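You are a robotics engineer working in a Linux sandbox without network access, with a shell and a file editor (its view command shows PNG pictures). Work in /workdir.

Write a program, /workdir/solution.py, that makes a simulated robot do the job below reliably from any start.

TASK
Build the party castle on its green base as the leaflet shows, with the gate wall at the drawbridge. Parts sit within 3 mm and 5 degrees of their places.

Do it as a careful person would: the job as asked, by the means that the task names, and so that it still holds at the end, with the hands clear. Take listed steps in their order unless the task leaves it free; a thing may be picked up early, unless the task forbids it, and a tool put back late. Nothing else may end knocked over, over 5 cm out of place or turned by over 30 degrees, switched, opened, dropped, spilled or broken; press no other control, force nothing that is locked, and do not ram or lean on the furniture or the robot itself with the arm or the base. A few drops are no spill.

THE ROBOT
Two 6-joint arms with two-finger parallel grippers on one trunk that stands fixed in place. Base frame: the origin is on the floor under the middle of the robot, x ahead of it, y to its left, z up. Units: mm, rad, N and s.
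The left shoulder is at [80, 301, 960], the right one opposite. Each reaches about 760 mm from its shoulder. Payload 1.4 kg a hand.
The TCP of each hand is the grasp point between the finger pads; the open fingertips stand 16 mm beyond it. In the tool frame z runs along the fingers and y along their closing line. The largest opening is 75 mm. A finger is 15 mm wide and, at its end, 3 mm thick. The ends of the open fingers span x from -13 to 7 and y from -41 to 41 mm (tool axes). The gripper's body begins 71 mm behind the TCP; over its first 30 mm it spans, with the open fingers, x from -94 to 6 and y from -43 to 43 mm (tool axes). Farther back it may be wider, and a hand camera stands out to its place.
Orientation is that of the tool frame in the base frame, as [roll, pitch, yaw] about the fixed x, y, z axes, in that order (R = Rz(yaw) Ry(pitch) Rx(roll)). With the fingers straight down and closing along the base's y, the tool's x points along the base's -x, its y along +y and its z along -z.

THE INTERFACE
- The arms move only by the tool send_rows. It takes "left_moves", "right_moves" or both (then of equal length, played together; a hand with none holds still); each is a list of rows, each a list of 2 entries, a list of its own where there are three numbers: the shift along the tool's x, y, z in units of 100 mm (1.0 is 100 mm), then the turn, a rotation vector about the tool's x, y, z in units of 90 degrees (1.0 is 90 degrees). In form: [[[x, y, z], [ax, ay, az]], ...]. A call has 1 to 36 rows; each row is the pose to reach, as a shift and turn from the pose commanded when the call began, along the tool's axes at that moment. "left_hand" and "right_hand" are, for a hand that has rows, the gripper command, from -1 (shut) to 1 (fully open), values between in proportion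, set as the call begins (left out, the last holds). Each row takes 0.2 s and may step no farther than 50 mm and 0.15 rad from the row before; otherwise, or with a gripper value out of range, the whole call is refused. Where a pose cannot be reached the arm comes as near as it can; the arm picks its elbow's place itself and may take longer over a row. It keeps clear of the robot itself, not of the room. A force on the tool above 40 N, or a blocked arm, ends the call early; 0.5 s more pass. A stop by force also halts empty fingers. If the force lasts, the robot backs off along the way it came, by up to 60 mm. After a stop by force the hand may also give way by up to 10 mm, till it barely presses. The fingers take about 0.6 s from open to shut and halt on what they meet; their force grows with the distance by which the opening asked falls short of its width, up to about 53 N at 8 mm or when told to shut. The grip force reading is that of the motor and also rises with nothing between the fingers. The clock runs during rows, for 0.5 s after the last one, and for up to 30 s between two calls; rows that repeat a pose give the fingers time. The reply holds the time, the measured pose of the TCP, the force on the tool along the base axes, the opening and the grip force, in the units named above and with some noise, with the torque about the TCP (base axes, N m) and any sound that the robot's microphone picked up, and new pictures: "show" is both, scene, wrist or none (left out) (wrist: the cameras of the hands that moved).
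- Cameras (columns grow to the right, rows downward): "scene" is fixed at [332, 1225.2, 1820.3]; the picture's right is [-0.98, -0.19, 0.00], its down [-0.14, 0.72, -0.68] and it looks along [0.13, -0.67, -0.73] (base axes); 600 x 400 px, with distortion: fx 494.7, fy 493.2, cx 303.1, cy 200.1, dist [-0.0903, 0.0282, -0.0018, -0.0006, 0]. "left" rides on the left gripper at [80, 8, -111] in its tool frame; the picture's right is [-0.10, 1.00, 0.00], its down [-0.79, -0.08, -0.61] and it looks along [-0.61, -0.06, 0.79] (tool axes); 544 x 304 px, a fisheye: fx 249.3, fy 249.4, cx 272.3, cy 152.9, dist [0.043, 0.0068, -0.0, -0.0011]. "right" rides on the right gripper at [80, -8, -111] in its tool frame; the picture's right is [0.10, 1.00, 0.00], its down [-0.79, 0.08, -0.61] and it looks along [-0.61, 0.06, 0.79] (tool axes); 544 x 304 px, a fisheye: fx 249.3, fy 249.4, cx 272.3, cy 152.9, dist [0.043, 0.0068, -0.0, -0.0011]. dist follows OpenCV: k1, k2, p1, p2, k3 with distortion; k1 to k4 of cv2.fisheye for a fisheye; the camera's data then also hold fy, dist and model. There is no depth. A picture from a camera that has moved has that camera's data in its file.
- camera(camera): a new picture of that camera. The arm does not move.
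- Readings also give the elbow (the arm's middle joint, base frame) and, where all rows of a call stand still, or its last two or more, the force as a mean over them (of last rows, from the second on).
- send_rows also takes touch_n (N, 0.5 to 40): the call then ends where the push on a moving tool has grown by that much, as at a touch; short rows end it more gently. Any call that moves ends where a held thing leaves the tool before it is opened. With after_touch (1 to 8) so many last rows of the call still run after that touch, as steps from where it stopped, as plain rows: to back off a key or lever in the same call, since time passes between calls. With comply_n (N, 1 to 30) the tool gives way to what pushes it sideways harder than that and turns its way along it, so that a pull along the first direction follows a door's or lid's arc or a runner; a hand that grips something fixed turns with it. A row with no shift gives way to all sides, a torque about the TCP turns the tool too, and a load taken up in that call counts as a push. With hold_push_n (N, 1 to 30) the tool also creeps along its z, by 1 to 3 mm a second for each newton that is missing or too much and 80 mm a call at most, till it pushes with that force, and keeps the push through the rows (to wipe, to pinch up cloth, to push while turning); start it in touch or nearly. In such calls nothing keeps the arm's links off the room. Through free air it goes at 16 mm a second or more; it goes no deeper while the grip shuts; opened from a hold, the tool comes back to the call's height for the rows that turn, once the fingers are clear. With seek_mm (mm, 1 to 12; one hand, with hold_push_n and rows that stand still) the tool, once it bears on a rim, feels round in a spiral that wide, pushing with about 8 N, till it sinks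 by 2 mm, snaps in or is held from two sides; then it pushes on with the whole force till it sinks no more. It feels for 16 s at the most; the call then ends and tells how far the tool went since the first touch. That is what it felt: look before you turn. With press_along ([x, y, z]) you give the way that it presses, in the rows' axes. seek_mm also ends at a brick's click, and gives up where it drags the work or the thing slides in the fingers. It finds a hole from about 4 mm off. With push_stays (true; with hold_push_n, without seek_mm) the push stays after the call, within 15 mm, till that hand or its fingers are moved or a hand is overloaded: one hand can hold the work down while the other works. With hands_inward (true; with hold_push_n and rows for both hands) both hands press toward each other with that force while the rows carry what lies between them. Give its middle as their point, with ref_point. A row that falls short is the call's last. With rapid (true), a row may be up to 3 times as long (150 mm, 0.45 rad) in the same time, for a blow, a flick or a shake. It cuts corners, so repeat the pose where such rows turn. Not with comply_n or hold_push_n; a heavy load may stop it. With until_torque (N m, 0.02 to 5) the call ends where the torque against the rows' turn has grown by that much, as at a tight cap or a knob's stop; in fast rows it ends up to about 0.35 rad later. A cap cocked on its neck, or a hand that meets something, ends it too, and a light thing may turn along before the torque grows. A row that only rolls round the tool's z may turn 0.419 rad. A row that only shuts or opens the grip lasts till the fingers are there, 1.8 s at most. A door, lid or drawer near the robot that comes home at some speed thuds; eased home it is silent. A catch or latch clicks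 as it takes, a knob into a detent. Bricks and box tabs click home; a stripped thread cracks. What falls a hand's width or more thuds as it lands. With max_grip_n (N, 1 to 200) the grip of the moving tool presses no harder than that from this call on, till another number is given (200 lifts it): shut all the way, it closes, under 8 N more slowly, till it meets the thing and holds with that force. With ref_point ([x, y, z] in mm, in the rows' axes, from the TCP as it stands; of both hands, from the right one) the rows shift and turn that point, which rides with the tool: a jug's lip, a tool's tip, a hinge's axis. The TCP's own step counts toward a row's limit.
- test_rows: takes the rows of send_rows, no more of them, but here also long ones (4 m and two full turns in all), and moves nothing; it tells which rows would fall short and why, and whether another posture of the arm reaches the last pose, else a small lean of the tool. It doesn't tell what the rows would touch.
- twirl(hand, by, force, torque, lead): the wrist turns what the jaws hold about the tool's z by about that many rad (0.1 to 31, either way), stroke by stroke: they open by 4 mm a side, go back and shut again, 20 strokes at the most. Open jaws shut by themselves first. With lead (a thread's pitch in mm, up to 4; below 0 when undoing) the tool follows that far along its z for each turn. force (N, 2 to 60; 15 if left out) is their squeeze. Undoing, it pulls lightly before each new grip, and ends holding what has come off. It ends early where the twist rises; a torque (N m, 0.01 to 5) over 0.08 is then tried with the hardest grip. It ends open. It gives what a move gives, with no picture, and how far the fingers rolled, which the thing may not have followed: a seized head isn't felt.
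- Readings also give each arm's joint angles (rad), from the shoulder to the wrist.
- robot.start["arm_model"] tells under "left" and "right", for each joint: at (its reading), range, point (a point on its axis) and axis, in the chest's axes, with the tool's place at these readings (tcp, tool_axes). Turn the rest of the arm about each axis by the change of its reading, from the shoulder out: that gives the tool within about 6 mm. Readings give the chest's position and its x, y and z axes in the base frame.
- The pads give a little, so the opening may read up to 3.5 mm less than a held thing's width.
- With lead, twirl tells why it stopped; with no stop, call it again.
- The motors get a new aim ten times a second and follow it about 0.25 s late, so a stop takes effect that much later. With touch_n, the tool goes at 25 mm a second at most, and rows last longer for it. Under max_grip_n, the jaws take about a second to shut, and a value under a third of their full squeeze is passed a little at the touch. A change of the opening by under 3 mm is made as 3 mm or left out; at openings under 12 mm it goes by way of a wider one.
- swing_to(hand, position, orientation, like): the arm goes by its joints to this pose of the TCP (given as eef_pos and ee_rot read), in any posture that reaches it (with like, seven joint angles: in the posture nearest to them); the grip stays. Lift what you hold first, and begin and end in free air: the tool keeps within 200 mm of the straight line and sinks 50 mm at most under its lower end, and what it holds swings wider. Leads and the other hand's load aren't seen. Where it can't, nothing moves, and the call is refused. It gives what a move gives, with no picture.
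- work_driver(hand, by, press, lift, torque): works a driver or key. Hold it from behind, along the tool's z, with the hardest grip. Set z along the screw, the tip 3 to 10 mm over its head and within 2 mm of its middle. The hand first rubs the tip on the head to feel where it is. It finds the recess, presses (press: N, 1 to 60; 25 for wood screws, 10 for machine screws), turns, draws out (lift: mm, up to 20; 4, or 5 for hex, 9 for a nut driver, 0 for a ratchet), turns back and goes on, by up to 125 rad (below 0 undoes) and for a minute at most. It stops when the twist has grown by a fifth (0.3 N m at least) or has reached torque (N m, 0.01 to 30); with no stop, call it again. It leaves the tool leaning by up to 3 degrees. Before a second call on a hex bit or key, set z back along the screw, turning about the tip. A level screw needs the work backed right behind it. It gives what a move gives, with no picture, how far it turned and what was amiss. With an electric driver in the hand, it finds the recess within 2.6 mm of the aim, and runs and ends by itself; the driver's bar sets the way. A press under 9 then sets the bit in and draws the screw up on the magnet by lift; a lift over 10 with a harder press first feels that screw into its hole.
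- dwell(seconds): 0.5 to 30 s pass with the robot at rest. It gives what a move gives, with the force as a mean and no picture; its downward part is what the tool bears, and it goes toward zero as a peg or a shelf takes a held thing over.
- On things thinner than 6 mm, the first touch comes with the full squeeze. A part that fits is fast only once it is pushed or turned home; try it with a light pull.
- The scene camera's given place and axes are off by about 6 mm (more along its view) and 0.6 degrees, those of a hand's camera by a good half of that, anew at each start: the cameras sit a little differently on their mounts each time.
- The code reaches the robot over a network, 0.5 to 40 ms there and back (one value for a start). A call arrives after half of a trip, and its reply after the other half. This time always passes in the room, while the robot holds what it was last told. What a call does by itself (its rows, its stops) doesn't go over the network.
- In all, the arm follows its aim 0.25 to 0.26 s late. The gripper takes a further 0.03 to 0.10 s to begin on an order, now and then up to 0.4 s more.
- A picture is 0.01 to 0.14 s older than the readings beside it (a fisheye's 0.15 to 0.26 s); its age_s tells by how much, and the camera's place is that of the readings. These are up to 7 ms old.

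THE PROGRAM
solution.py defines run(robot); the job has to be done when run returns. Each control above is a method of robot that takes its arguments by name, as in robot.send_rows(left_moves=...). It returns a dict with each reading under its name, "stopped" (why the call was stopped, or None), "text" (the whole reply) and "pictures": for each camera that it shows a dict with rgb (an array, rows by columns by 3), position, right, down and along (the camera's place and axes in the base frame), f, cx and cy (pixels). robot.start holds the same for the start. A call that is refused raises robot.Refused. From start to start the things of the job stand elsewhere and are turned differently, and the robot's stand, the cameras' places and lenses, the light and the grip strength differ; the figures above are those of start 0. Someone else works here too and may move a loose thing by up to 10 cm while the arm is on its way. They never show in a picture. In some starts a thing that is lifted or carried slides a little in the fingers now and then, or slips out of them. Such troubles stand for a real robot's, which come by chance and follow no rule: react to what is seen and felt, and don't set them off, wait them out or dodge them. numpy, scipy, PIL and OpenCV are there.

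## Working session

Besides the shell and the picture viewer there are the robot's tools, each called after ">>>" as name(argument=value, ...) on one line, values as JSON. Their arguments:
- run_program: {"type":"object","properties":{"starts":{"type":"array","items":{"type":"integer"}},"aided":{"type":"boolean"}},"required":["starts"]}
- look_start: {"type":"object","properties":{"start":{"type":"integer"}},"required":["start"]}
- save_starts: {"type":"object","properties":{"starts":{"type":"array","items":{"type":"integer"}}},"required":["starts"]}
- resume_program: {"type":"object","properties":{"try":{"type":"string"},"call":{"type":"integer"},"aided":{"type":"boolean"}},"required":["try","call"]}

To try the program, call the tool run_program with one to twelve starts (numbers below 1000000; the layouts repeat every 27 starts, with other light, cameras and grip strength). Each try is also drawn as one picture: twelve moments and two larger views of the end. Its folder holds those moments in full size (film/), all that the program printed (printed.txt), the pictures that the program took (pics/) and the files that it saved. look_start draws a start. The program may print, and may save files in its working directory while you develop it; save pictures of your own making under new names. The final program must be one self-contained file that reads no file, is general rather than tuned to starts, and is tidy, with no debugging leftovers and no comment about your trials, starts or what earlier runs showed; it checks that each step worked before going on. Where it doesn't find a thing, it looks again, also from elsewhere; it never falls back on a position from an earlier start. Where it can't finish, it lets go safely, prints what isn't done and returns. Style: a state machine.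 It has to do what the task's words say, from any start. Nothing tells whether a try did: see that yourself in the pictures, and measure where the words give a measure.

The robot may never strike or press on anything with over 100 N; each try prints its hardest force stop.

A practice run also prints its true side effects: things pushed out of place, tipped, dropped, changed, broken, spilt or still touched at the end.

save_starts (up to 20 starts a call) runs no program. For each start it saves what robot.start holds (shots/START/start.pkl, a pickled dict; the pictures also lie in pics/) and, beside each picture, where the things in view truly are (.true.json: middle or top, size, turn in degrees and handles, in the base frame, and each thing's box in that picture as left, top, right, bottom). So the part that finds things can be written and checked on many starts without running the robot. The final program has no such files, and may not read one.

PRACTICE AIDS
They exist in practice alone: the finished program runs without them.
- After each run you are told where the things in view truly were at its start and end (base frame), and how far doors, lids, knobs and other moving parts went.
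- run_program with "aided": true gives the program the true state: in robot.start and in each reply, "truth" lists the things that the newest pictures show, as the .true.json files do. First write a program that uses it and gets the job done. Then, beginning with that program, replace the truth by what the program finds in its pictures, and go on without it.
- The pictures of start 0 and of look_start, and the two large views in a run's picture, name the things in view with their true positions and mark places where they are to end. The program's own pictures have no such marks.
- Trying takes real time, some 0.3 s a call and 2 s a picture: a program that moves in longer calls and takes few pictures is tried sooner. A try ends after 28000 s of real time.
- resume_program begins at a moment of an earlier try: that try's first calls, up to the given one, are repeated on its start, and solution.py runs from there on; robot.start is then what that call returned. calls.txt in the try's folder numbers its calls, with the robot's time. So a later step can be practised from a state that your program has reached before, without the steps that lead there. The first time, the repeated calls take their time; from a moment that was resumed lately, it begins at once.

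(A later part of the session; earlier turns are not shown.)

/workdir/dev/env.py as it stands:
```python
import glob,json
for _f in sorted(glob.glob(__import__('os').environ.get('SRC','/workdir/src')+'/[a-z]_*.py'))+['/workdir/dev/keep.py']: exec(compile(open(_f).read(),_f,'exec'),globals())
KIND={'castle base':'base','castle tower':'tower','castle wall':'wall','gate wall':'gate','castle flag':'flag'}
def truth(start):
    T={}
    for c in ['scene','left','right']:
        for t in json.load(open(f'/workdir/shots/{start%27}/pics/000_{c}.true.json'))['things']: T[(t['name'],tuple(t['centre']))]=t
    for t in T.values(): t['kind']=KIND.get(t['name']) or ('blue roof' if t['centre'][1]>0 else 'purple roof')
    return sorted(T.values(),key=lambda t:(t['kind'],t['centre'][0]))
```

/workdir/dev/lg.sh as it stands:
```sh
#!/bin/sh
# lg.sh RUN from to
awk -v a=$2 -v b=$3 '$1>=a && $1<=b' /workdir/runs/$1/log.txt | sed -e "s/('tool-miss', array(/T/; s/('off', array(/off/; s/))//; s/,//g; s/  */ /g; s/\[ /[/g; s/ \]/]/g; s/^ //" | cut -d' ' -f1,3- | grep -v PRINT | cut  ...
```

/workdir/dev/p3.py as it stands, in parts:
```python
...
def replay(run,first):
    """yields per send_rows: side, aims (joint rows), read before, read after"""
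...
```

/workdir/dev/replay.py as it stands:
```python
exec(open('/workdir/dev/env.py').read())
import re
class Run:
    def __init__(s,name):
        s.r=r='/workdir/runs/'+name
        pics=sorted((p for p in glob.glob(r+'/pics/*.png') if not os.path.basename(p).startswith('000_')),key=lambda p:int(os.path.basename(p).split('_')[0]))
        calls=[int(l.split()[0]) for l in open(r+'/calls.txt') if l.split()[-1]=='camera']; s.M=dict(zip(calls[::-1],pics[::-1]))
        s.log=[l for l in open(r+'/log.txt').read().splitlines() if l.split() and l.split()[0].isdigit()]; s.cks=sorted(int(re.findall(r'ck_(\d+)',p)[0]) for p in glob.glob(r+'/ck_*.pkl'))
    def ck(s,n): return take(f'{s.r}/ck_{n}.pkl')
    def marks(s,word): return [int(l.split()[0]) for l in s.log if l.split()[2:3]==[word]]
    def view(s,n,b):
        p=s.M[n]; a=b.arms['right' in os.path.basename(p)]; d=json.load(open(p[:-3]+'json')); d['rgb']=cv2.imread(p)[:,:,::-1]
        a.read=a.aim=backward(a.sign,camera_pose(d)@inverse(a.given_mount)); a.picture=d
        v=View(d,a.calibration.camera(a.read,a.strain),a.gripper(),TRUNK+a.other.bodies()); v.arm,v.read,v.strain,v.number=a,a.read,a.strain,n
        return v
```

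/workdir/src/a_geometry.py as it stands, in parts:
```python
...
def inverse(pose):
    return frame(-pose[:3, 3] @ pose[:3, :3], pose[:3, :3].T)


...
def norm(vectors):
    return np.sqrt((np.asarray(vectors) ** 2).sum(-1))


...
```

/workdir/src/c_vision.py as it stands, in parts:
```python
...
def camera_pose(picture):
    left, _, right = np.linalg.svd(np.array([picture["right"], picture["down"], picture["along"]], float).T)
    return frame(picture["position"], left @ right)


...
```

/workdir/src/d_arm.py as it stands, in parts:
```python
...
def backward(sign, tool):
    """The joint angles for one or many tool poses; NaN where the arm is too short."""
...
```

```bash
cd /workdir && cat src/j_planning.py
```

```text
# ---------------------------------------------------------------- grasps and plans

SNUG = 3.5  # the least clearance of a hand at a grasp unless there is no other way, in mm
WIDE = 24.0  # the clearance that a hand likes to keep from the castle while it takes a part
BACK_OFF, LIFT, HOVER = 55.0, 34.0, 14.0
FLAG_DEPTH = 21.0

# A way to hold a part: the tool's pose and the point between the pads in the part's frame, the part's width there,
# how much wider the fingers are to open, and how little it is liked.
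Grasp = collections.namedtuple("Grasp", "tool pinch width spare cost")


def grasp(pinch, pad, axes, width, spare, cost):
    return Grasp(frame(pinch, axes) @ frame(np.negative(pad)), np.array(pinch, float), width, spare, cost)


def tower_grasps():
    return [grasp((0, 0, height), (-5, 0, 2), tool_axes(0.0, tilt * DEG), 2 * TOWER_HALF, 26,
                  min(((tilt - 20) / 40) ** 2, 5 + abs(tilt) / 60) + abs(72 - height) / 25)
            for height in (84, 72, 56, 42, 28) for tilt in np.arange(-150, 151, 7.5)]


def wall_grasps(height):
    faces = [grasp((x, 0, height - depth), (-3, 0, 7), tool_axes(0.0, tilt * DEG), WALL_THICK, 26,
                   ((tilt - 20) / 40) ** 2 + abs(x) / 25 + (26 - depth) / 16)
             for depth in (13, 26) for x in (-42, -28, -14, 0, 14, 28, 42) for tilt in np.arange(-60, 91, 7.5)]
    flat = rotation(X * math.pi / 2)
    edges = [grasp((x, 0, height / 2), (6 * np.sign(tilt), 0, 14.5), flat @ tool_axes(0.0, tilt * DEG), height, 13, 8)
             for x in (-30, 30) for tilt in (-30, -15, 0, 15, 30, 45)]
    return faces + edges * (height < FULL_OPENING - 8)


def roof_grasps():
    return [grasp((0, 0, 2.5 + 6 * (abs(math.cos(tilt)) + abs(math.sin(tilt)))), (0, 0, 10), tool_axes(0.0, tilt),
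                  2 * ROOF_RADIUS, 21, ((tilt / DEG - 15) / 40) ** 2) for tilt in np.arange(-150, 151, 7.5) * DEG]


def flag_grasps():
    return [grasp((2, 0, 50), (-2, 0, 7), tool_axes(heading, tilt * DEG), 2 * POLE_RADIUS, 24, ((tilt - 20) / 40) ** 2)
            for heading in (0.0, math.pi) for tilt in np.arange(-45, 91, 7.5)]


def skews(axis, most, step, price):
    """Turns by which the fingers may stand askew to a part, which then turns into line as they shut; with their costs."""
    return [(rotation(axis * sign * angle * DEG), price * (angle / most) ** 1.5 + 0.5, angle * DEG)
            for angle in np.arange(step, most + 1, step) for sign in (-1, 1)]


class Handling:
    """How a kind of part may be gripped and put down, and how exactly it has to be brought to its place."""

    def __init__(self, grasps, symmetry, askew, force, play, levers, rests, regrasp, makeshifts=()):
        """`levers` tell how many mm of the play a rad of lean and a rad of turn use up. `rests` are the leans and turns
        in which it may be set down, and `regrasp` is the cost of that. `makeshifts` are the ways to let it go before
        it is home, each as its lean, its turn, how far it still has to slide, and the cost of that."""
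        self.grasps, self.force, self.play, self.rests, self.regrasp = grasps, force, play, rests, regrasp
        self.sturdy = regrasp < 20  # whether it can be set down anywhere without risk
        self.weights = np.array([1, 1, 1, levers[0], levers[0], levers[1]])
        self.tools = np.array([each.tool for each in grasps])
        self.pinches = np.array([each.pinch for each in grasps])
        self.costs = np.array([each.cost for each in grasps])
        self.openings = np.array([each.width + each.spare for each in grasps])
        self.releases = np.minimum(self.openings, [each.width + 18 for each in grasps])
        self.symmetries = np.array([turn(Z, k * 2 * math.pi / symmetry) for k in range(symmetry)])
        self.skews = [(np.eye(3), 0.0, 0.0), *askew]
        self.makeshifts = [(0, 0, 0, 0.0), *makeshifts]


WALL_MAKESHIFTS = [(0, 0, short, short / 5) for short in (8, 16, 24, 32)] + [
    (sign * lean, 0, short, 5 + 1.5 * lean) for lean, short in ((3, 40), (6, 62), (9, 72)) for sign in (-1, 1)]
FLAG_MAKESHIFTS = [(sign * lean, 0, 0, 1 + lean / 2) for lean in (3, 6) for sign in (-1, 1)] + [
    (0, sign * angle, 0, 6 + angle / 8) for angle in (20, 40, 60) for sign in (-1, 1)]
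TOWER_SKEWS = skews(Z, 24, 12, 3) + skews(X, 30, 10, 4)
TOWER_SKEWS += [(first @ second, 4 + cost + more, max(angle, other)) for first, cost, angle in skews(Z, 24, 12, 3)
                for second, more, other in skews(X, 30, 15, 4)]
RACK_PLAY = 5 * DEG  # a wall that is taken more askew than this wedges in its rack
WALL_SKEWS = [(twist, cost + (30 if angle > RACK_PLAY else 4), angle) for twist, cost, angle in skews(X, 24, 4, 14)]
SHORT_GRIPS = [(0, 0.0), (12, 3.0)]  # how far the fingers may stop short on a tower, and the cost of that
UPRIGHT = [(0, yaw) for yaw in range(0, 360, 45)]
ROOF_HANDLING = Handling(roof_grasps(), 24, [], 25, 0.8, (15, 0), UPRIGHT[:1], 12)
HANDLING = {
    "tower": Handling(tower_grasps(), 4, TOWER_SKEWS, 30, 0.55, (14, 22),
                      [(0, yaw) for yaw in (0, 30, 60)] + [(90, yaw) for yaw in range(0, 360, 30)], 12),
    "wall": Handling(wall_grasps(WALL_HEIGHT), 2, WALL_SKEWS, 25, 0.7, (28, 53), UPRIGHT[:4], 60, WALL_MAKESHIFTS),
    "gate": Handling(wall_grasps(GATE_HEIGHT), 2, WALL_SKEWS, 25, 0.7, (28, 53), UPRIGHT[:4], 60, WALL_MAKESHIFTS),
    "blue roof": ROOF_HANDLING, "purple roof": ROOF_HANDLING,
    "flag": Handling(flag_grasps(), 1, skews(Z, 56, 8, 5), 20, 0.6, (12, 7), UPRIGHT, np.inf, FLAG_MAKESHIFTS),
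}


class Slot:
    """A place in the castle: the part's pose in the base's frame, how far above that it enters its socket,
    grooves or hole, and the places whose parts hold it."""

    def __init__(self, name, kind, pose, depth, supports=()):
        self.name, self.kind, self.pose, self.depth, self.supports = name, kind, pose, depth, supports


CORNERS = ("front left", "front right", "back right", "back left")
TOWER_TOP = TOWER_HEIGHT - SOCKET_DEPTH
TOWERS = [Slot(f"{name} tower", "tower", standing(x, y, -SOCKET_DEPTH), SOCKET_DEPTH) for name, (x, y) in zip(CORNERS, SOCKETS)]
WALLS = [Slot(name, kind, standing(*np.add(SOCKETS[i - 1], SOCKETS[i]) / 2, 0, (i + 1) % 2 * math.pi / 2), TOWER_TOP,
              (TOWERS[i - 1], TOWERS[i]))
         for i, (name, kind) in enumerate([("left wall", "wall"), ("gate", "gate"), ("right wall", "wall"), ("back wall", "wall")])]
ROOFS = [Slot(f"{name} roof", f"{colour} roof", shifted(tower.pose, Z * TOWER_HEIGHT), PEG_HEIGHT, (tower,))
         for name, tower, colour in zip(CORNERS, TOWERS, ("purple", "blue", "purple", "blue"))]
FLAGS = [Slot(f"{name} flag", "flag", shifted(roof.pose, Z * (ROOF_HEIGHT - FLAG_DEPTH)), FLAG_DEPTH, (roof,))
         for name, roof in zip(CORNERS, ROOFS)]
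STEPS = [TOWERS, [WALLS[0], *WALLS[2:]], [WALLS[1]], ROOFS, FLAGS]

# A way to let go of a part: its pose then, the heights above that to come down through, and the cost.
Way = collections.namedtuple("Way", "pose rises cost")


def slot_ways(base, slot):
    for lean, twist, short, cost in HANDLING[slot.kind].makeshifts:
        mouth = base.pose @ slot.pose @ standing(0, 0, slot.depth, twist * DEG)
        top = slot.depth - short + HOVER
        yield Way(mouth @ turn(X, lean * DEG) @ frame(Z * (short - slot.depth)),
                  np.linspace(top, 0, math.ceil(top / 30), endpoint=False), cost)


def backed_off(tools, distance):
    """Tool poses drawn away from a part, half upward and half back along the fingers."""
    poses = np.array(tools)
    poses[..., :3, 3] += distance * unit(Z - poses[..., :3, 2])
    return poses


def berth(arm, castle, tools, opening):
    """How far the hand keeps from the parts of the castle on its way down to each tool pose, up to WIDE."""
    space = Space(arm, castle, opening)
    return np.min([space.hand_clearance(backed_off(tools, distance), castle, WIDE) for distance in (0, 25, BACK_OFF)], 0)


def ease(arm, bodies, tools, opening, rises, daring=False, castle=()):
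    """The cost of coming to each tool pose, of leaving it, and of rising from it by the given heights; inf if it can't.
    With `daring`, the last margins are given up. The parts in `castle` are given a wide berth where that can be done."""
    costs, index = np.full(len(tools), np.inf), np.arange(len(tools))
    moves = [lambda poses: poses, lambda poses: backed_off(poses, BACK_OFF), lambda poses: backed_off(poses, 20)]
    moves += [functools.partial(shifted, shift=Z * rise) for rise in rises]
    postures, slack = [], np.full(len(tools), 1.0)
    for move in moves:
        joints = np.full((len(tools), 6), np.nan)
        joints[index] = arm.calibration.backward(move(tools[index]))
        slack[index] = np.minimum(slack[index], arm.calibration.leeway(joints[index]))
        index = index[slack[index] > (-0.05 if daring else -0.02)]
        postures.append(joints)
    space, room = Space(arm, bodies + arm.other.bodies(arm.other.parked), opening), np.full(len(tools), 12.0)
    for joints in postures:
        if len(index):
            room[index] = np.minimum(room[index], space.clearance(joints[index], 12.0))
            index = index[room[index] >= (-2.0 if daring else 1.0)]
    costs[index] = (4 * ((12 - room) / 8.5) ** 2 + 10 * np.maximum(0, SNUG - room)
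                    + 3 * np.maximum(0, 1 - slack / 0.3) ** 2 + 800 * np.maximum(0, -slack))[index]
    costs[index] += ((WIDE - berth(arm, castle, tools[index], opening)) / 8) ** 2
    return costs


class Options:
    """For each arm and each grasp of a part, the cheapest way found to have the hand there."""

    def __init__(self, handling, castle=()):
        self.handling, self.castle = handling, castle
        self.costs = np.full((2, len(handling.grasps)), np.inf)
        self.details = {}

    def offer(self, arms, bodies, pose, tools, openings, rises, cost, skew=0.0):
        """Tries tool poses, given in the part's frame, and keeps those that are cheaper than what is known."""
        poses = pose @ self.handling.symmetries
        for (side, arm), opening in itertools.product(enumerate(arms), np.unique(openings)):
            grasps = np.flatnonzero((openings == opening) & (self.costs[side] > cost))
            if len(grasps):
                tried = (poses[:, None] @ tools[grasps]).reshape(-1, 4, 4)
                costs = cost + ease(arm, bodies, tried, opening, rises, castle=self.castle).reshape(len(poses), -1)
                for index, best, least in zip(grasps, costs.argmin(0), costs.min(0)):
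                    if least < self.costs[side, index]:
                        self.costs[side, index] = least
                        self.details[side, index] = Take(arm, self.handling.grasps[index], poses[best], tools[index],
                                                         opening, max(rises), skew)


# How a part is taken: `pose` is the one of its equivalent poses that `tool` is given in.
Take = collections.namedtuple("Take", "arm grasp pose tool opening lift skew")


def pick_options(arms, bodies, castle, part, lift):
    """The ways to take a part where it is."""
    handling = HANDLING[part.kind]
    options = Options(handling, castle)
    for (short, price), (twist, cost, angle) in itertools.product(SHORT_GRIPS[:1 + (part.kind == "tower")], handling.skews):
        tools = handling.tools @ frame(-Z * short)
        tools[:, :3, :3] = twist @ tools[:, :3, :3]
        tools[:, :3, 3] = handling.pinches + (tools[:, :3, 3] - handling.pinches) @ twist.T
        openings = np.minimum(handling.openings + 6 * round(9 * math.sin(angle)), FULL_OPENING)
        options.offer(arms, bodies + [part], part.pose, tools, openings, [lift], cost + price, angle)
    return options


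def put_options(arms, bodies, kind, ways):
    """The ways to let go of a part; where it then rests freely, they are also ways to take it up again."""
    handling = HANDLING[kind]
    options = Options(handling)
    for way in ways:
        options.offer(arms, bodies, way.pose, handling.tools, handling.releases, way.rises, way.cost)
    return options


def cheapest(first, second):
    """The cost of the best grasp that suits both, and how it is taken."""
    total = first.costs + second.costs + 2 * first.handling.costs
    return total.min(), first.details.get(np.unravel_index(total.argmin(), total.shape))


def best_way(arm, bodies, ways):
    """The best way to let go of what an arm holds, with the one of the equivalent poses that suits it; or None."""
    handling, ways = HANDLING[arm.load.kind], list(ways)
    poses = np.array([way.pose for way in ways])[:, None] @ handling.symmetries
    costs = np.array([way.cost + ease(arm, bodies, own @ inverse(arm.hold), arm.release, way.rises, daring=True)
                      for way, own in zip(ways, poses)])
    way, symmetry = np.unravel_index(costs.argmin(), costs.shape)
    return ways[way]._replace(pose=poses[way, symmetry]) if np.isfinite(costs.min()) else None


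FLAG_SKIN = np.vstack([solid.skin(1.5)[0] for solid in SHAPES["flag"].solids])


def flag_offsets(tools, pose, twist):
    """How far each point of a flag lies from the middle of the fingers, toward the one that would turn it back by `twist`,
    for each tool pose; NaN for points that the pads would pass by."""
    x, y, z = np.moveaxis((apply(pose, FLAG_SKIN) - tools[:, None, :3, 3]) @ tools[:, :3, :3], -1, 0)
    sides = np.sign(twist * tools[:, :3, 1] @ pose[:3, 1])
    return np.where((z < 16) & (x < 6) & (x > -6 - 0.88 * (16 - z)), sides[:, None] * y, np.nan)


def touching(tool, pose, twist):
    """The opening at which a finger meets a flag."""
    return 2 * np.fmax.reduce(flag_offsets(tool[None], pose, twist)[0])


def way_to_turn(arms, bodies, flag, twist):
    """The best place for a hand to turn a flag back by `twist` with one finger, while the other stays clear; or None."""
    goal = flag.pose @ turn(Z, -twist)
    tools = np.array([goal @ frame((radius, 0, FLAG_HEIGHT - PENNANT_HEIGHT / 2), tool_axes(heading * DEG, tilt * DEG)) @ frame(-Z * 7)
                      for radius in (20, 26) for tilt in range(-45, 91, 15) for skew in range(-60, 61, 10)
                      for heading in (skew, skew + 180)])
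    offsets = flag_offsets(tools, goal, twist)
    front, back = np.fmax.reduce(offsets, 1), np.fmin.reduce(offsets, 1)
    levers = np.where(offsets > front[:, None] - 1.5, FLAG_SKIN[:, 0], np.inf).min(1)
    squareness = tools[:, :3, 1] @ goal[:3, 1]
    tools[:, :3, 3] += (np.sign(twist * squareness) * ((front + back) / 2 - 8))[:, None] * tools[:, :3, 1]
    start = np.fmax.reduce(flag_offsets(tools, flag.pose, twist), 1)
    usable = (levers > 10) & (start < FULL_OPENING / 2 - 5)
    tools, costs = tools[usable], (80 / levers + 3 / squareness ** 2 + 2 * tools[:, 2, 2])[usable]
    costs = np.array([costs + ease(arm, bodies + [flag], tools, FULL_OPENING, []) + ease(arm, bodies, tools, 18, []) for arm in arms])
    if not np.isfinite(costs).any():
        return None
    side, best = np.unravel_index(costs.argmin(), costs.shape)
    return Take(arms[side], None, goal, inverse(goal) @ tools[best], FULL_OPENING, 0.0, 0.0)


def ranked_jobs(now, later):
    """Pairs of a slot and a part, best first, from their costs at present and once the other slots are filled."""
    slots, parts = (list(dict.fromkeys(pair[k] for pair in now)) for k in (0, 1))

    def total(pair):
        others = [slot for slot in slots if slot is not pair[0]]
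        spare = [part for part in parts if part is not pair[1]] + [None] * (len(slots) - len(parts))
        return 1.05 * now[pair] + min(sum(later.get(other, 1000) for other in zip(others, order))
                                      for order in itertools.permutations(spare))

    return sorted(now, key=total)


def rough_cost(pick, put):
    """The cost of taking a part to a slot, with a guess at that of setting it down on the way, or of changing hands."""
    picks, puts = np.minimum(pick.costs.min(1), 60), np.minimum(put.costs.min(1), 60)
    return min(cheapest(pick, put)[0], 2.5 * min(pick.handling.regrasp, 100) + min((picks + puts).min(), 25 + picks.min() + puts.min()))


def squared(hold, grasp):
    """A part's pose in the tool frame once the fingers have turned it into line and pushed it to their middle."""
    pinch, normal = apply(hold, grasp.pinch), hold[:3, :3] @ grasp.tool[:3, 1]
    twist = unit(cross(normal, Y)) * math.acos(min(1.0, normal[1]))
    return frame(pinch * [1, 0, 1], rotation(twist) @ hold[:3, :3]) @ frame(-grasp.pinch)


def nearest_like(pose, kind, other):
    """Of the poses in which a part looks the same, the one nearest to another."""
    return min(pose @ HANDLING[kind].symmetries, key=lambda each: norm(difference(each, other)[3:]))
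```

```bash
cd /workdir && cat > dev/t91.py <<'E'
exec(open('/workdir/dev/replay.py').read())
for r in sorted(glob.glob('/workdir/runs/05[0-7]_start*')):
    try:
        R=Run(os.path.basename(r)); b=R.ck(R.cks[0])
    except Exception as e: continue
    q=[]
    for n,p in R.M.items():
        a=b.arms['right' in os.path.basename(p)]; d=json.load(open(p[:-3]+'json'))
        q.append(backward(a.sign,camera_pose(d)@inverse(a.given_mount))[2])
    q=np.array(q); F=[norm(np.array(re.findall(r'F \[(.*?)\]',l)[0].split(),float)) for l in R.log if ' F [' in l]
    print(os.path.basename(r)[4:],int(r.split('start')[1])%27,'min %.2f'%np.nanmin(q),[(q<t).sum().item() for t in (.5,.55,.6)],'F50 %.1f max %.0f'%(np.median(F),max(F)),end=' | ')
E
python3 dev/t91.py
```

```text
start206 17 min 0.56 [0, 0, 3] F50 6.3 max 15 | start207 18 min 0.52 [0, 4, 7] F50 3.6 max 15 | start210 21 min 0.43 [1, 2, 3] F50 3.4 max 14 | start211 22 min 0.51 [0, 2, 12] F50 4.0 max 14 | start214 25 min 0.45 [2, 4, 10] F50 4.2 max 14 | start217 1 min 0.45 [2, 3, 4] F50 4.8 max 16 | start218 2 min 0.52 [0, 1, 2] F50 3.0 max 14 | start220 4 min 0.35 [1, 1, 4] F50 3.8 max 13 | start221 5 min 0.44 [3, 7, 12] F50 4.5 max 13 | start222 6 min 0.44 [9, 11, 14] F50 3.5 max 14 | start223 7 min 0.55 [0, 1, 4] F50 4.0 max 14 | start227 11 min 0.58 [0, 0, 4] F50 3.3 max 20 | 
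numpy/_core/fromnumeric.py:3860: RuntimeWarning: Mean of empty slice.
  return _methods._mean(a, axis=axis, dtype=dtype,
numpy/_core/_methods.py:144: RuntimeWarning: invalid value encountered in scalar divide
  ret = ret.dtype.type(ret / rcount)
Traceback (most recent call last):
  File "/workdir/dev/t91.py", line 11, in <module>
    print(os.path.basename(r)[4:],int(r.split('start')[1])%27,'min %.2f'%np.nanmin(q),[(q<t).sum().item() for t in (.5,.55,.6)],'F50 %.1f max %.0f'%(np.median(F),max(F)),end=' | ')
                                                                                                                                                                  ~~~^^^
ValueError: max() iterable argument is empty
```

```bash
cd /workdir && dev/lg.sh 057_start243 238 275 170; echo; dev/lg.sh 057_start252 712 775 150 | head -70
```

```text
241 GRASP
241 confirm tower True [-2.4 -3.5 -3.5 -0.4 -0.8 -0.2] 231:231 T[18.6 78.6 199.3 5.3 -15.1 28.1] true [14 2 4] L90 Y39
243 TRULY MOVED castle tower [571. 656. 752.]
243 confirm tower False [0. 0. 0. 0. 0. 0.] 19:195/0:244 T[-9.3 -2.3 52.8 -0.4 0.6 0.1] true [72 25 4] L90 Y37
244 CHOOSE
244 TAKE_STOCK
249 found tower[557 656 752]L90 [('leaflet' [691 481]) ('rack' [469 -209]) ('stand' [467 413])] missing {}
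249 CHOOSE
249 -> back left tower [557 656 752] left pinch [0. 0. 56.] tilt 25 in part 98 skew 24 open 75.0 rest (array([407 387 761] dtype=int32) 90) cpu 4
249 APPROACH
252 GRASP
252 confirm tower True [-2.2 -0.3 -9.6 -0.8 0.6 -0.1] 311:351 T[-67.8 -19.7 152.8 -0.5 8.7 -5.1] true [16 0 10] L90 Y45
254 confirm tower True [3.7 2.5 3.6 1. -0.4 0.1] 310:351/309:345 T[-14. -7.5 47.3 -1.2 1. -0.] true [12 -2 6] L90 Y-35
256 confirm tower True [0.3 0.5 0.3 0.2 -0. 0.1] 309:351/311:345/253:292 T[-2.8 0.6 19.5 0.2 -0.4 -0.] true [12 -3 5] L90 Y-13
258 confirm tower False [0. 0. 0. 0. 0. 0.] 39:351/26:329/23:282/24:271 T[2.5 3.1 1.8 0.4 -0.6 -0.] true [12 -3 5] L90 Y-13
264 trim F [-3.2 -1.7 2.]
265 grip 0 -> 50.4 F [-5.4 -2.9 6.]
266 grip 0 -> 50.1 F [-2.7 -0.4 6.7]
266 TROUBLE the fingers stop at 50.1 mm on the tower 
266 RECOVER
268 CHOOSE
268 -> back left tower [559 658 746] left pinch [0. 0. 72.] tilt 32 in part 120 skew 12 open 75.0 rest (array([422 447 761] dtype=int32) 90) cpu 4
268 APPROACH
271 GRASP
271 confirm tower True [1.9 -0. 2.1 -0.2 -0. 1.1] 199:213 T[-20.7 -40.5 170.4 -7.7 -7.5 -9.7] true [12 -2 3] L90 Y-24
273 confirm tower True [1.7 0.9 0.8 -0.6 -0.1 -0.1] 198:212/166:173 T[-0.5 -14.4 54.1 0.5 -0.9 -0.1] true [10 -3 3] L90 Y19
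275 confirm tower True [0.9 1.5 -1.3 0.3 0.1 0.1] 197:212/165:173/154:157 T[2.3 -4.9 28.3 0.3 -1.4 -0.1] true [9 -4 4] L90 Y-2

716 GRASP
716 confirm flag True [0.3 0.4 0.2 1.4 0.3 -0.7] 100:111 T[56.4 70.7 155.4 14.1 -17.1 -3.8] true [8 6 -1] L4 Y1
718 confirm flag True [-0.8 3.6 1.1 -0.4 0. 0.3] 97:111/66:88 T[-5.3 19.7 48.4 1. 0.2 -0.3] true [9 2 -2] L4 Y1
720 confirm flag True [-0.1 1.3 0. -0.8 -0.5 0.8] 96:112/71:89/72:86 T[-2.8 7.9 17.6 1.3 0.5 -0.8] true [9 0 -2] L4 Y0
722 confirm flag True [0.8 -0.7 -0.9 -4.8 -0.8 -0.6] 88:113/70:88/74:88/82:98 T[-1.7 -1.7 0.3 5.5 0.7 0.5] true [9 -1 -3] L4 Y1
728 trim F [-5. -2.8 2.6]
729 grip 0 -> 0.0 F [-1.5 -1.9 1.6]
730 grip 0 -> 0.0 F [-2.6 -2.4 1.7]
730 TROUBLE the fingers stop at 0.0 mm on the flag 
730 RECOVER
732 CHOOSE
732 -> front left flag [378 257 769] left pinch [2. 0. 50.] tilt 55 in part 52 skew 32 open 59.0 rest None cpu 1
732 APPROACH
735 GRASP
735 confirm flag True [0.4 3.1 0.6 3.2 -0.1 0.2] 83:106 T[-18.7 -66.7 147.1 -42.6 0.8 3.2] true [9 3 -1] L5 Y0
737 confirm flag True [-0.6 -1. -1.3 -1.7 1. -0.5] 81:107/96:108 T[-16.6 -24. 43.7 1.1 0.2 0.6] true [9 3 0] L5 Y1
739 confirm flag True [0.2 -0.2 0.2 0. -0. -0.1] 80:107/97:108/71:77 T[-6.9 -6.1 17. 0.5 0.2 0.2] true [9 3 0] L5 Y1
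741 confirm flag True [2. 2.8 0.8 0. -0.2 -0.5] 81:107/95:107/72:78/94:106 T[-3.3 -0.8 -0.8 0.4 0.2 0.7] true [7 0 -1] L5 Y1
747 trim F [0.6 -0.5 2.9]
748 grip 0 -> 4.1 F [0.8 -0.7 2.2]
750 grip 0 -> 4.1 F [0.5 -0.1 -2.3] sag -2.7
750 CHOOSE
750 CARRY
752 POST_OBSERVER
755 LINE_UP
757 hold [0.5 3.6 0.2 -1.9 -0.7 -0.4] 54:76/82:106 3.8 true [8 7 0] L1 Y5
757 castle base 0:0/9:9 [1. -0.8 -0.5] part 57:74/74:106 cam 10.5 2.5 true [9 7 -1] L1 Y1
757 TROUBLE the front left flag doesn't go in 
757 RECOVER
759 CHOOSE
759 CARRY
760 POST_OBSERVER
763 LINE_UP
765 castle base 0:0/46:66 [-0.9 0.7 0.1] part 58:74/60:73 cam 2.7 0.6 true [8 6 -1] L2 Y1
766 shake_to F [-2.4 0.6 -0.4]
768 castle base 0:0/43:66 [-0.3 0.5 0.1] part 59:81/44:66 cam 1.7 0.2 true [8 5 0] L1 Y5
768 miss [-2.33 0.84 -0.73 0.06 -3.54] h 14.9 hold [0.9 0.1 -4. 0.5 -2.6 -0.]
769 shake [4 5 6]
771 castle base 0:0/44:66 [-0.4 0.1 0.1] part 62:76/61:72 cam 1.6 0.6 true [9 5 -1] L2 Y0
771 miss [1.04 0.09 -0.01 0.21 2.2] h 17.3 hold [1.1 0.7 -4. -3.5 -2. -1.7]
772 shake [6]
774 castle base 0:0/48:66 [-0.3 0.3 0.1] part 59:76/59:72 cam 2.0 0.9 true [9 5 0] L2 Y2
774 miss [0.05 -0.01 0.16 0.37 1.32] h 17.0 hold [1.4 0.4 -5.3 -2.7 -2. -0.9]
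```

```bash
cd /workdir && cat src/a_geometry.py src/b_shapes.py
```

```text
"""Builds the party castle with two arms and their hand cameras.

Poses are 4 x 4 matrices in the base frame (mm, rad).
"""
import collections
import contextlib
import copy
import functools
import itertools
import math

import cv2
import numpy as np
from scipy.spatial import ConvexHull
from scipy.spatial.transform import Rotation

# ---------------------------------------------------------------- geometry

DEG = math.pi / 180
X, Y, Z = np.eye(3)


def rotation(vector):
    return cv2.Rodrigues(np.asarray(vector, float))[0]


def rotvec(matrix):
    sine = 0.5 * np.array([matrix[2, 1] - matrix[1, 2], matrix[0, 2] - matrix[2, 0], matrix[1, 0] - matrix[0, 1]])
    size, cosine = math.sqrt(sine @ sine), 0.5 * (matrix[0, 0] + matrix[1, 1] + matrix[2, 2] - 1)
    if size < 1e-4:
        return sine if cosine > 0 else Rotation.from_matrix(matrix).as_rotvec()
    return sine * math.atan2(size, cosine) / size


def frame(position=(0, 0, 0), axes=None):
    pose = np.eye(4)
    pose[:3, 3] = position
    if axes is not None:
        pose[:3, :3] = axes
    return pose


def turn(axis, angle):
    return frame(axes=rotation(axis * angle))


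def standing(x, y, z, yaw=0.0):
    return frame((x, y, z), rotation(Z * yaw))


def inverse(pose):
    return frame(-pose[:3, 3] @ pose[:3, :3], pose[:3, :3].T)


def apply(pose, points):
    return np.asarray(points, float) @ pose[:3, :3].T + pose[:3, 3]


def nudge(pose, step):
    """Shifts a pose and turns it about its own origin, both along the outer axes."""
    return frame(pose[:3, 3] + step[:3], rotation(step[3:]) @ pose[:3, :3])


def difference(pose, other):
    """The step that nudges `other` into `pose`."""
    return np.concatenate([pose[:3, 3] - other[:3, 3], rotvec(pose[:3, :3] @ other[:3, :3].T)])


def shifted(pose, shift):
    return frame(shift) @ pose


def norm(vectors):
    return np.sqrt((np.asarray(vectors) ** 2).sum(-1))


def unit(vectors):
    return vectors / (norm(vectors)[..., None] + 1e-12)


def cross(a, b):
    return a[..., [1, 2, 0]] * b[..., [2, 0, 1]] - a[..., [2, 0, 1]] * b[..., [1, 2, 0]]


def wrap(angle, period=2 * math.pi):
    return (angle + period / 2) % period - period / 2


def yaw_of(pose):
    return math.atan2(pose[1, 0], pose[0, 0])


def lean_of(pose):
    return math.acos(min(1.0, max(-1.0, pose[2, 2])))


def along(start, end, spacing, trim=0.0):
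    """Evenly spaced points on a segment."""
    length = norm(end - start)
    trim = min(trim, length / 2)
    count = max(1, round((length - 2 * trim) / spacing))
    shares = (trim + (np.arange(count) + 0.5) * (length - 2 * trim) / count) / length
    return start + shares[:, None] * (end - start)


# ---------------------------------------------------------------- shapes

# Colours as log(red / green) and log(blue / green), how far they may be washed out or deepened
# (as shares of that), how far they may stray sideways, and the range of their brightness.
PAINTS = {
    "green": (-0.66, -0.74, 0.45, 2.5, 0.30, 10, 300),
    "brown": (0.52, -0.42, 0.65, 2.0, 0.20, 10, 300),
    "purple": (0.42, 0.76, 0.45, 2.0, 0.22, 10, 300),
    "blue": (-0.60, 0.52, 0.50, 2.5, 0.25, 10, 300),
    "lilac": (0.42, 0.76, 0.2, 2.0, 0.22, 10, 300),  # purple and blue as they may look at a roof's glossy rim
    "azure": (-0.60, 0.52, 0.0, 2.5, 0.25, 10, 300),
    "pink": (0.55, 0.28, 0.50, 2.0, 0.17, 30, 300),
    "yellow": (0.15, -1.05, 0.62, 2.0, 0.20, 45, 300),
    "gold": (0.15, -1.05, 0.33, 2.0, 0.24, 40, 300),  # yellow as it may look at a glancing angle
    "wood": (0.17, -0.40, 0.62, 1.6, 0.11, 45, 300),
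    "cream": (0.05, -0.15, 0.15, 1.75, 0.10, 55, 300),
    "ivory": (0.05, -0.15, 0.0, 2.6, 0.13, 45, 300),  # cream as it may look near the wooden table
    "violet": (0.42, 0.76, 0.08, 2.0, 0.26, 10, 300),  # purple as a small patch of it may look
    "grey": (-0.03, 0.07, -0.4, 3.5, 0.10, 48, 300),
    "stone": (-0.10, 0.0, -0.7, 2.2, 0.16, 38, 300),  # grey as it may look in shade and in the light of its neighbours
    "black": (0.01, -0.01, -12.0, 12.0, 0.15, -10, 95),
    "board": (0.19, -0.07, 0.3, 2.0, 0.10, 15, 130),
}
PAINT_NAMES = list(PAINTS)
PAINT_TABLE = np.array(list(PAINTS.values()), np.float32)
OUTLINE, DARKER = -1, -2  # what lies beyond an edge, where that is not a paint


class Solid:
    """A convex piece of a thing."""

    def __init__(self, corners, paint=None, bevel=0.0):
        self.corners = np.asarray(corners, float)
        self.paint, self.bevel = paint, bevel
        self.hull = ConvexHull(self.corners)
        self.planes = np.unique(self.hull.equations.round(5), axis=0)

    def edges(self):
        """Yields the ends of each edge and the normals of its two faces."""
        hull = self.hull
        for i, neighbours in enumerate(hull.neighbors):
            for k, j in enumerate(neighbours):
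                first, second = hull.equations[i, :3], hull.equations[j, :3]
                if j > i and first @ second < 0.9999:
                    yield *self.corners[np.delete(hull.simplices[i], k)], first, second

    def skin(self, spacing):
        """Points all over the surface, with their normals."""
        points, normals = [], []
        for simplex, plane in zip(self.hull.simplices, self.hull.equations):
            a, b, c = self.corners[simplex]
            n = math.ceil(max(norm(a - b), norm(b - c), norm(c - a)) / spacing * 1.5)
            shares = np.array([(i, j, n - i - j) for i in range(n + 1) for j in range(n + 1 - i)]) / n
            points.append(shares @ [a, b, c])
            normals.append(np.tile(plane[:3], (len(shares), 1)))
        points, normals = np.vstack(points), np.vstack(normals)
        kept = np.unique(np.round(points / spacing), axis=0, return_index=True)[1]
        return points[kept], normals[kept]


def box(xs, ys, zs, paint=None, bevel=0.0):
    return Solid(list(itertools.product(xs, ys, zs)), paint, bevel)


def circle(radius, z, count):
    return [(radius * math.cos(a), radius * math.sin(a), z) for a in np.arange(count) * 2 * math.pi / count]


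def turned(profile, count, paint=None):
    return Solid([corner for radius, z in profile for corner in circle(radius, z, count)], paint)


class Mark:
    """Lines on a face, running anticlockwise round a patch of paint, or with that paint on their left."""

    def __init__(self, corners, normal, inside, beyond, closed=True):
        corners = np.asarray(corners, float)
        self.lines = list(zip(corners, np.roll(corners, -1, 0)))[:None if closed else -1]
        self.normal, self.inside, self.beyond = np.asarray(normal, float), inside, beyond


class Shape:
    """A rigid thing: solids that hide and obstruct, and the edges by which it is found in pictures."""

    def __init__(self, solids, marks=(), spacing=2.5, hull=None, motley=False):
        """The outline is that of the painted solids, or that of `hull` if one is given; `motley` ones show against each other."""
        self.solids, self.motley = solids, motley
        self.corners = np.vstack([solid.corners for solid in solids])
        self.centre = (self.corners.min(0) + self.corners.max(0)) / 2
        self.radius = norm(self.corners - self.centre).max()
        self.planes = np.vstack([solid.planes for solid in solids]).astype(np.float32)
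        self.starts = np.cumsum([0] + [len(solid.planes) for solid in solids[:-1]])
        rows = []
        for solid in [hull] if hull else solids:
            if solid.paint:
                rows += [self.edge_rows(a, b, first, second, solid.bevel, solid.paint, OUTLINE, spacing)
                         for a, b, first, second in solid.edges()]
        for mark in marks:
            rows += [self.edge_rows(a, b, mark.normal, mark.normal, 0, mark.inside, mark.beyond, spacing)
                     for a, b in mark.lines]
        self.edges = np.vstack(rows) if rows else np.zeros((0, 15))

    @staticmethod
    def edge_rows(start, end, first, second, bevel, inside, beyond, spacing):
        points = along(start, end, spacing, 1.0)
        paints = [PAINT_NAMES.index(paint) if paint in PAINTS else paint for paint in (inside, beyond)]
        common = np.concatenate([unit(end - start), first, second, [bevel], paints])
        return np.hstack([points, np.tile(common, (len(points), 1))])

    def distance(self, points):
        """How far points lie outside (a little short near corners); negative inside."""
        heights = self.planes[:, :3] @ np.asarray(points, np.float32).T + self.planes[:, 3:]
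        return np.maximum.reduceat(heights, self.starts).min(0)

    def hides(self, eye, points, grow=0.0):
        """Whether the shape, grown by so much, lies between the eye and each point."""
        rays = points - eye
        share = np.clip((rays @ (self.centre - eye)) / (rays * rays).sum(1), 0, 1)
        near = norm(eye + share[:, None] * rays - self.centre) < self.radius + 2 * abs(grow)
        hidden = np.zeros(len(points), bool)
        if near.any():
            height = (self.planes[:, :3] @ eye + self.planes[:, 3] - grow).astype(np.float32)[:, None]
            slope = self.planes[:, :3] @ rays[near].astype(np.float32).T
            crossing = -height / np.where(abs(slope) < 1e-6, 1e-6, slope)
            enter = np.maximum.reduceat(np.where(slope <= -1e-6, crossing, 0), self.starts)
            leave = np.minimum.reduceat(np.where(slope <= -1e-6, 1, crossing), self.starts)
            hidden[near] = (np.maximum(enter, 0) < np.minimum(leave, 1)).any(0)
        return hidden

    def visible_edges(self, eye):
        """Edge points that the eye sees: places, directions, outward directions and the paints on both sides.
        A flat face that is seen almost edge on mirrors the room, and its far edges are left out."""
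        rays = unit(self.edges[:, :3] - eye)
        first, second = (self.edges[:, 6:9] * rays).sum(1), (self.edges[:, 9:12] * rays).sum(1)
        outline = self.edges[:, 14] == OUTLINE
        glancing = (np.minimum(first, second) > -0.08) & ((self.edges[:, 6:9] * self.edges[:, 9:12]).sum(1) < 0.5)
        kept = np.where(outline, (first * second < 0) & ~glancing, first < -0.2) & (abs((self.edges[:, 3:6] * rays).sum(1)) < 0.96)
        rows, rays, outline = self.edges[kept], rays[kept], outline[kept]
        normals = rows[:, 6:9] + rows[:, 9:12]
        outward = unit(cross(rays, rows[:, 3:6]))
        outward[outline] *= np.sign((outward * normals).sum(1))[outline, None]
        points = rows[:, :3] + rows[:, 12:13] * (outward - normals)
        beside = rows[:, :3] + 1.0 * outward + (0 if self.motley else 400) * rays
        kept = ~self.hides(eye, np.where(outline[:, None], beside, points - 1.5 * rays))
        return points[kept], rows[kept, 3:6], outward[kept], rows[kept, 13:15].astype(int)


def rectangle(xs, ys, z=0.0):
    return [(xs[0], ys[0], z), (xs[1], ys[0], z), (xs[1], ys[1], z), (xs[0], ys[1], z)]


# The castle as the leaflet shows it, in the frame of the base's top; the drawbridge points along -y.
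SOCKETS = [(-70, -65), (70, -65), (70, 75), (-70, 75)]
SOCKET_HALF, SOCKET_DEPTH, BASE_HEIGHT = 22.7, 8.0, 18.0
TOWER_HALF, TOWER_HEIGHT, PEG_HEIGHT = 22.0, 100.0, 10.0
GROOVE_HALF, GROOVE_DEPTH = 4.0, 6.0
WINDOW_MIDDLE, WINDOW_HALF, WINDOW_HEIGHTS = 13.0, 3.0, (66.0, 84.0)
WALL_HALF, WALL_THICK, WALL_HEIGHT, GATE_HEIGHT = 53.0, 6.0, 62.0, 78.0
MERLON, MERLON_HEIGHT = 106 / 7, 8.0
ROOF_RADIUS, ROOF_SKIRT, ROOF_HEIGHT, ROOF_TOP, ROOF_HOLE = 27.0, 13.0, 54.0, 6.75, 3.8
POLE_RADIUS, FLAG_HEIGHT, PENNANT_LENGTH, PENNANT_HEIGHT = 2.5, 62.0, 34.5, 22.0

# The boards that the walls and the flags come on, in frames on the table under their middles.
BOARD_HEIGHT, BOARD_ROW = 9.0, (-93, -31, 31, 93)
RACK_PLACES = [standing(x, 55, BOARD_HEIGHT, -math.pi / 2) for x in BOARD_ROW]
STAND_PLACES = [standing(x, -80, 7, -math.pi / 2) for x in BOARD_ROW]

# The leaflet leans back from its lower edge, which lies along y; it is known by two of its green pictures.
PAGE = turn(Y, 30 * DEG) @ turn(Z, -math.pi / 2) @ turn(X, math.pi / 2)
PAGE_PATCHES = [rectangle((106.5, 195), (15, 109)), [(-197, 188, 0), (-143, 162, 0), (-106, 193, 0), (-158, 213, 0)]]


def base_shape():
    marks = [Mark(rectangle((x - SOCKET_HALF, x + SOCKET_HALF), (y - SOCKET_HALF, y + SOCKET_HALF))[::-1],
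                  Z, "green", DARKER) for x, y in SOCKETS]
    marks.append(Mark(np.roll(rectangle((-18, 18), (-108.5, -69)), -1, 0), Z, "brown", "green", closed=False))
    xs, ys, heights = (-105, 105), (-110, 110), (-BASE_HEIGHT, 0)
    (left, front), (right, back) = SOCKETS[0], SOCKETS[2]

    def strips(low, first, second, high):
        return [(low, first - SOCKET_HALF), (first + SOCKET_HALF, second - SOCKET_HALF), (second + SOCKET_HALF, high)]

    solids = [box(xs, ys, (-BASE_HEIGHT, -SOCKET_DEPTH))]
    solids += [box(strip, ys, heights) for strip in strips(xs[0], left, right, xs[1])]
    solids += [box(xs, strip, heights) for strip in strips(ys[0], front, back, ys[1])]
    return Shape(solids, marks, spacing=3.5, hull=box(xs, ys, heights, "green", 0.5))


def tower_shape():
    core, heights = TOWER_HALF - GROOVE_DEPTH, (0, TOWER_HEIGHT)
    top = TOWER_HEIGHT + PEG_HEIGHT
    solids = [box((-core, core), (-core, core), heights),
              turned([(6, TOWER_HEIGHT), (6, top - 1.5), (4.5, top)], 16)]
    marks = []
    for x, y in itertools.product((-1, 1), repeat=2):
        solids.append(box((x * GROOVE_HALF, x * TOWER_HALF), (y * GROOVE_HALF, y * TOWER_HALF), heights, "ivory", 0.5))
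    for quarter in range(4):
        face = turn(Z, quarter * math.pi / 2) @ frame((0, -TOWER_HALF, 0)) @ turn(X, math.pi / 2)
        for side in (-1, 1):
            window = rectangle((side * WINDOW_MIDDLE - WINDOW_HALF, side * WINDOW_MIDDLE + WINDOW_HALF), WINDOW_HEIGHTS)
            marks.append(Mark(apply(face, window), face[:3, 2], "violet", "ivory"))
            rim = [(side * GROOVE_HALF, TOWER_HEIGHT - 2, 0), (side * GROOVE_HALF, 2, 0)][::side]
            marks.append(Mark(apply(face, rim), face[:3, 2], "ivory", DARKER, closed=False))
    return Shape(solids, marks)


def wall_shape(height, paint):
    faces, top = (-WALL_THICK / 2, WALL_THICK / 2), height - MERLON_HEIGHT
    solids = [box((-WALL_HALF, WALL_HALF), faces, (0, top), paint, 0.4)]
    for left in np.linspace(-WALL_HALF, WALL_HALF - MERLON, 4):
        solids.append(box((left, left + MERLON), faces, (top - 2, height), paint, 0.4))
    return Shape(solids)


def roof_shape(paint):
    cone = turned([(ROOF_RADIUS, 0), (ROOF_RADIUS, ROOF_SKIRT), (ROOF_TOP, ROOF_HEIGHT)], 40, paint)
    return Shape([cone], [Mark(circle(ROOF_HOLE, ROOF_HEIGHT, 12)[::-1], Z, paint, DARKER)])


def flag_shape():
    outline = [(2, FLAG_HEIGHT - PENNANT_HEIGHT), (PENNANT_LENGTH, FLAG_HEIGHT - PENNANT_HEIGHT / 2), (2, FLAG_HEIGHT)]
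    pennant = Solid([(x, y, z) for x, z in outline for y in (-1.5, 1.5)], "gold")
    return Shape([turned([(POLE_RADIUS, 0), (POLE_RADIUS, FLAG_HEIGHT)], 16, "wood"), pennant], spacing=1.5, motley=True)


def board_shape(fittings):
    return Shape([box((-139, 139), (-134, 134), (0, BOARD_HEIGHT), "board"), *fittings], spacing=5.0)


def leaflet_shape():
    corners = apply(PAGE, rectangle((-210, 210), (0, 297)))
    return Shape([Solid(np.vstack([corners, corners * [1, 1, 0]]))],
                 [Mark(apply(PAGE, patch), PAGE[:3, 2], "green", "cream") for patch in PAGE_PATCHES], spacing=3.0)


SHAPES = {
    "rack": board_shape([box((x - 13, x + 13), (y - 8, y + 8), (0, 21)) for x in BOARD_ROW for y in (20, 90)]),
    "stand": board_shape([box((-115, 115), (-92, -68), (BOARD_HEIGHT, 27), "wood")]), "leaflet": leaflet_shape(),
    "base": base_shape(), "tower": tower_shape(), "flag": flag_shape(),
    "wall": wall_shape(WALL_HEIGHT, "stone"), "gate": wall_shape(GATE_HEIGHT, "pink"),
    "blue roof": roof_shape("azure"), "purple roof": roof_shape("lilac"),
}
```

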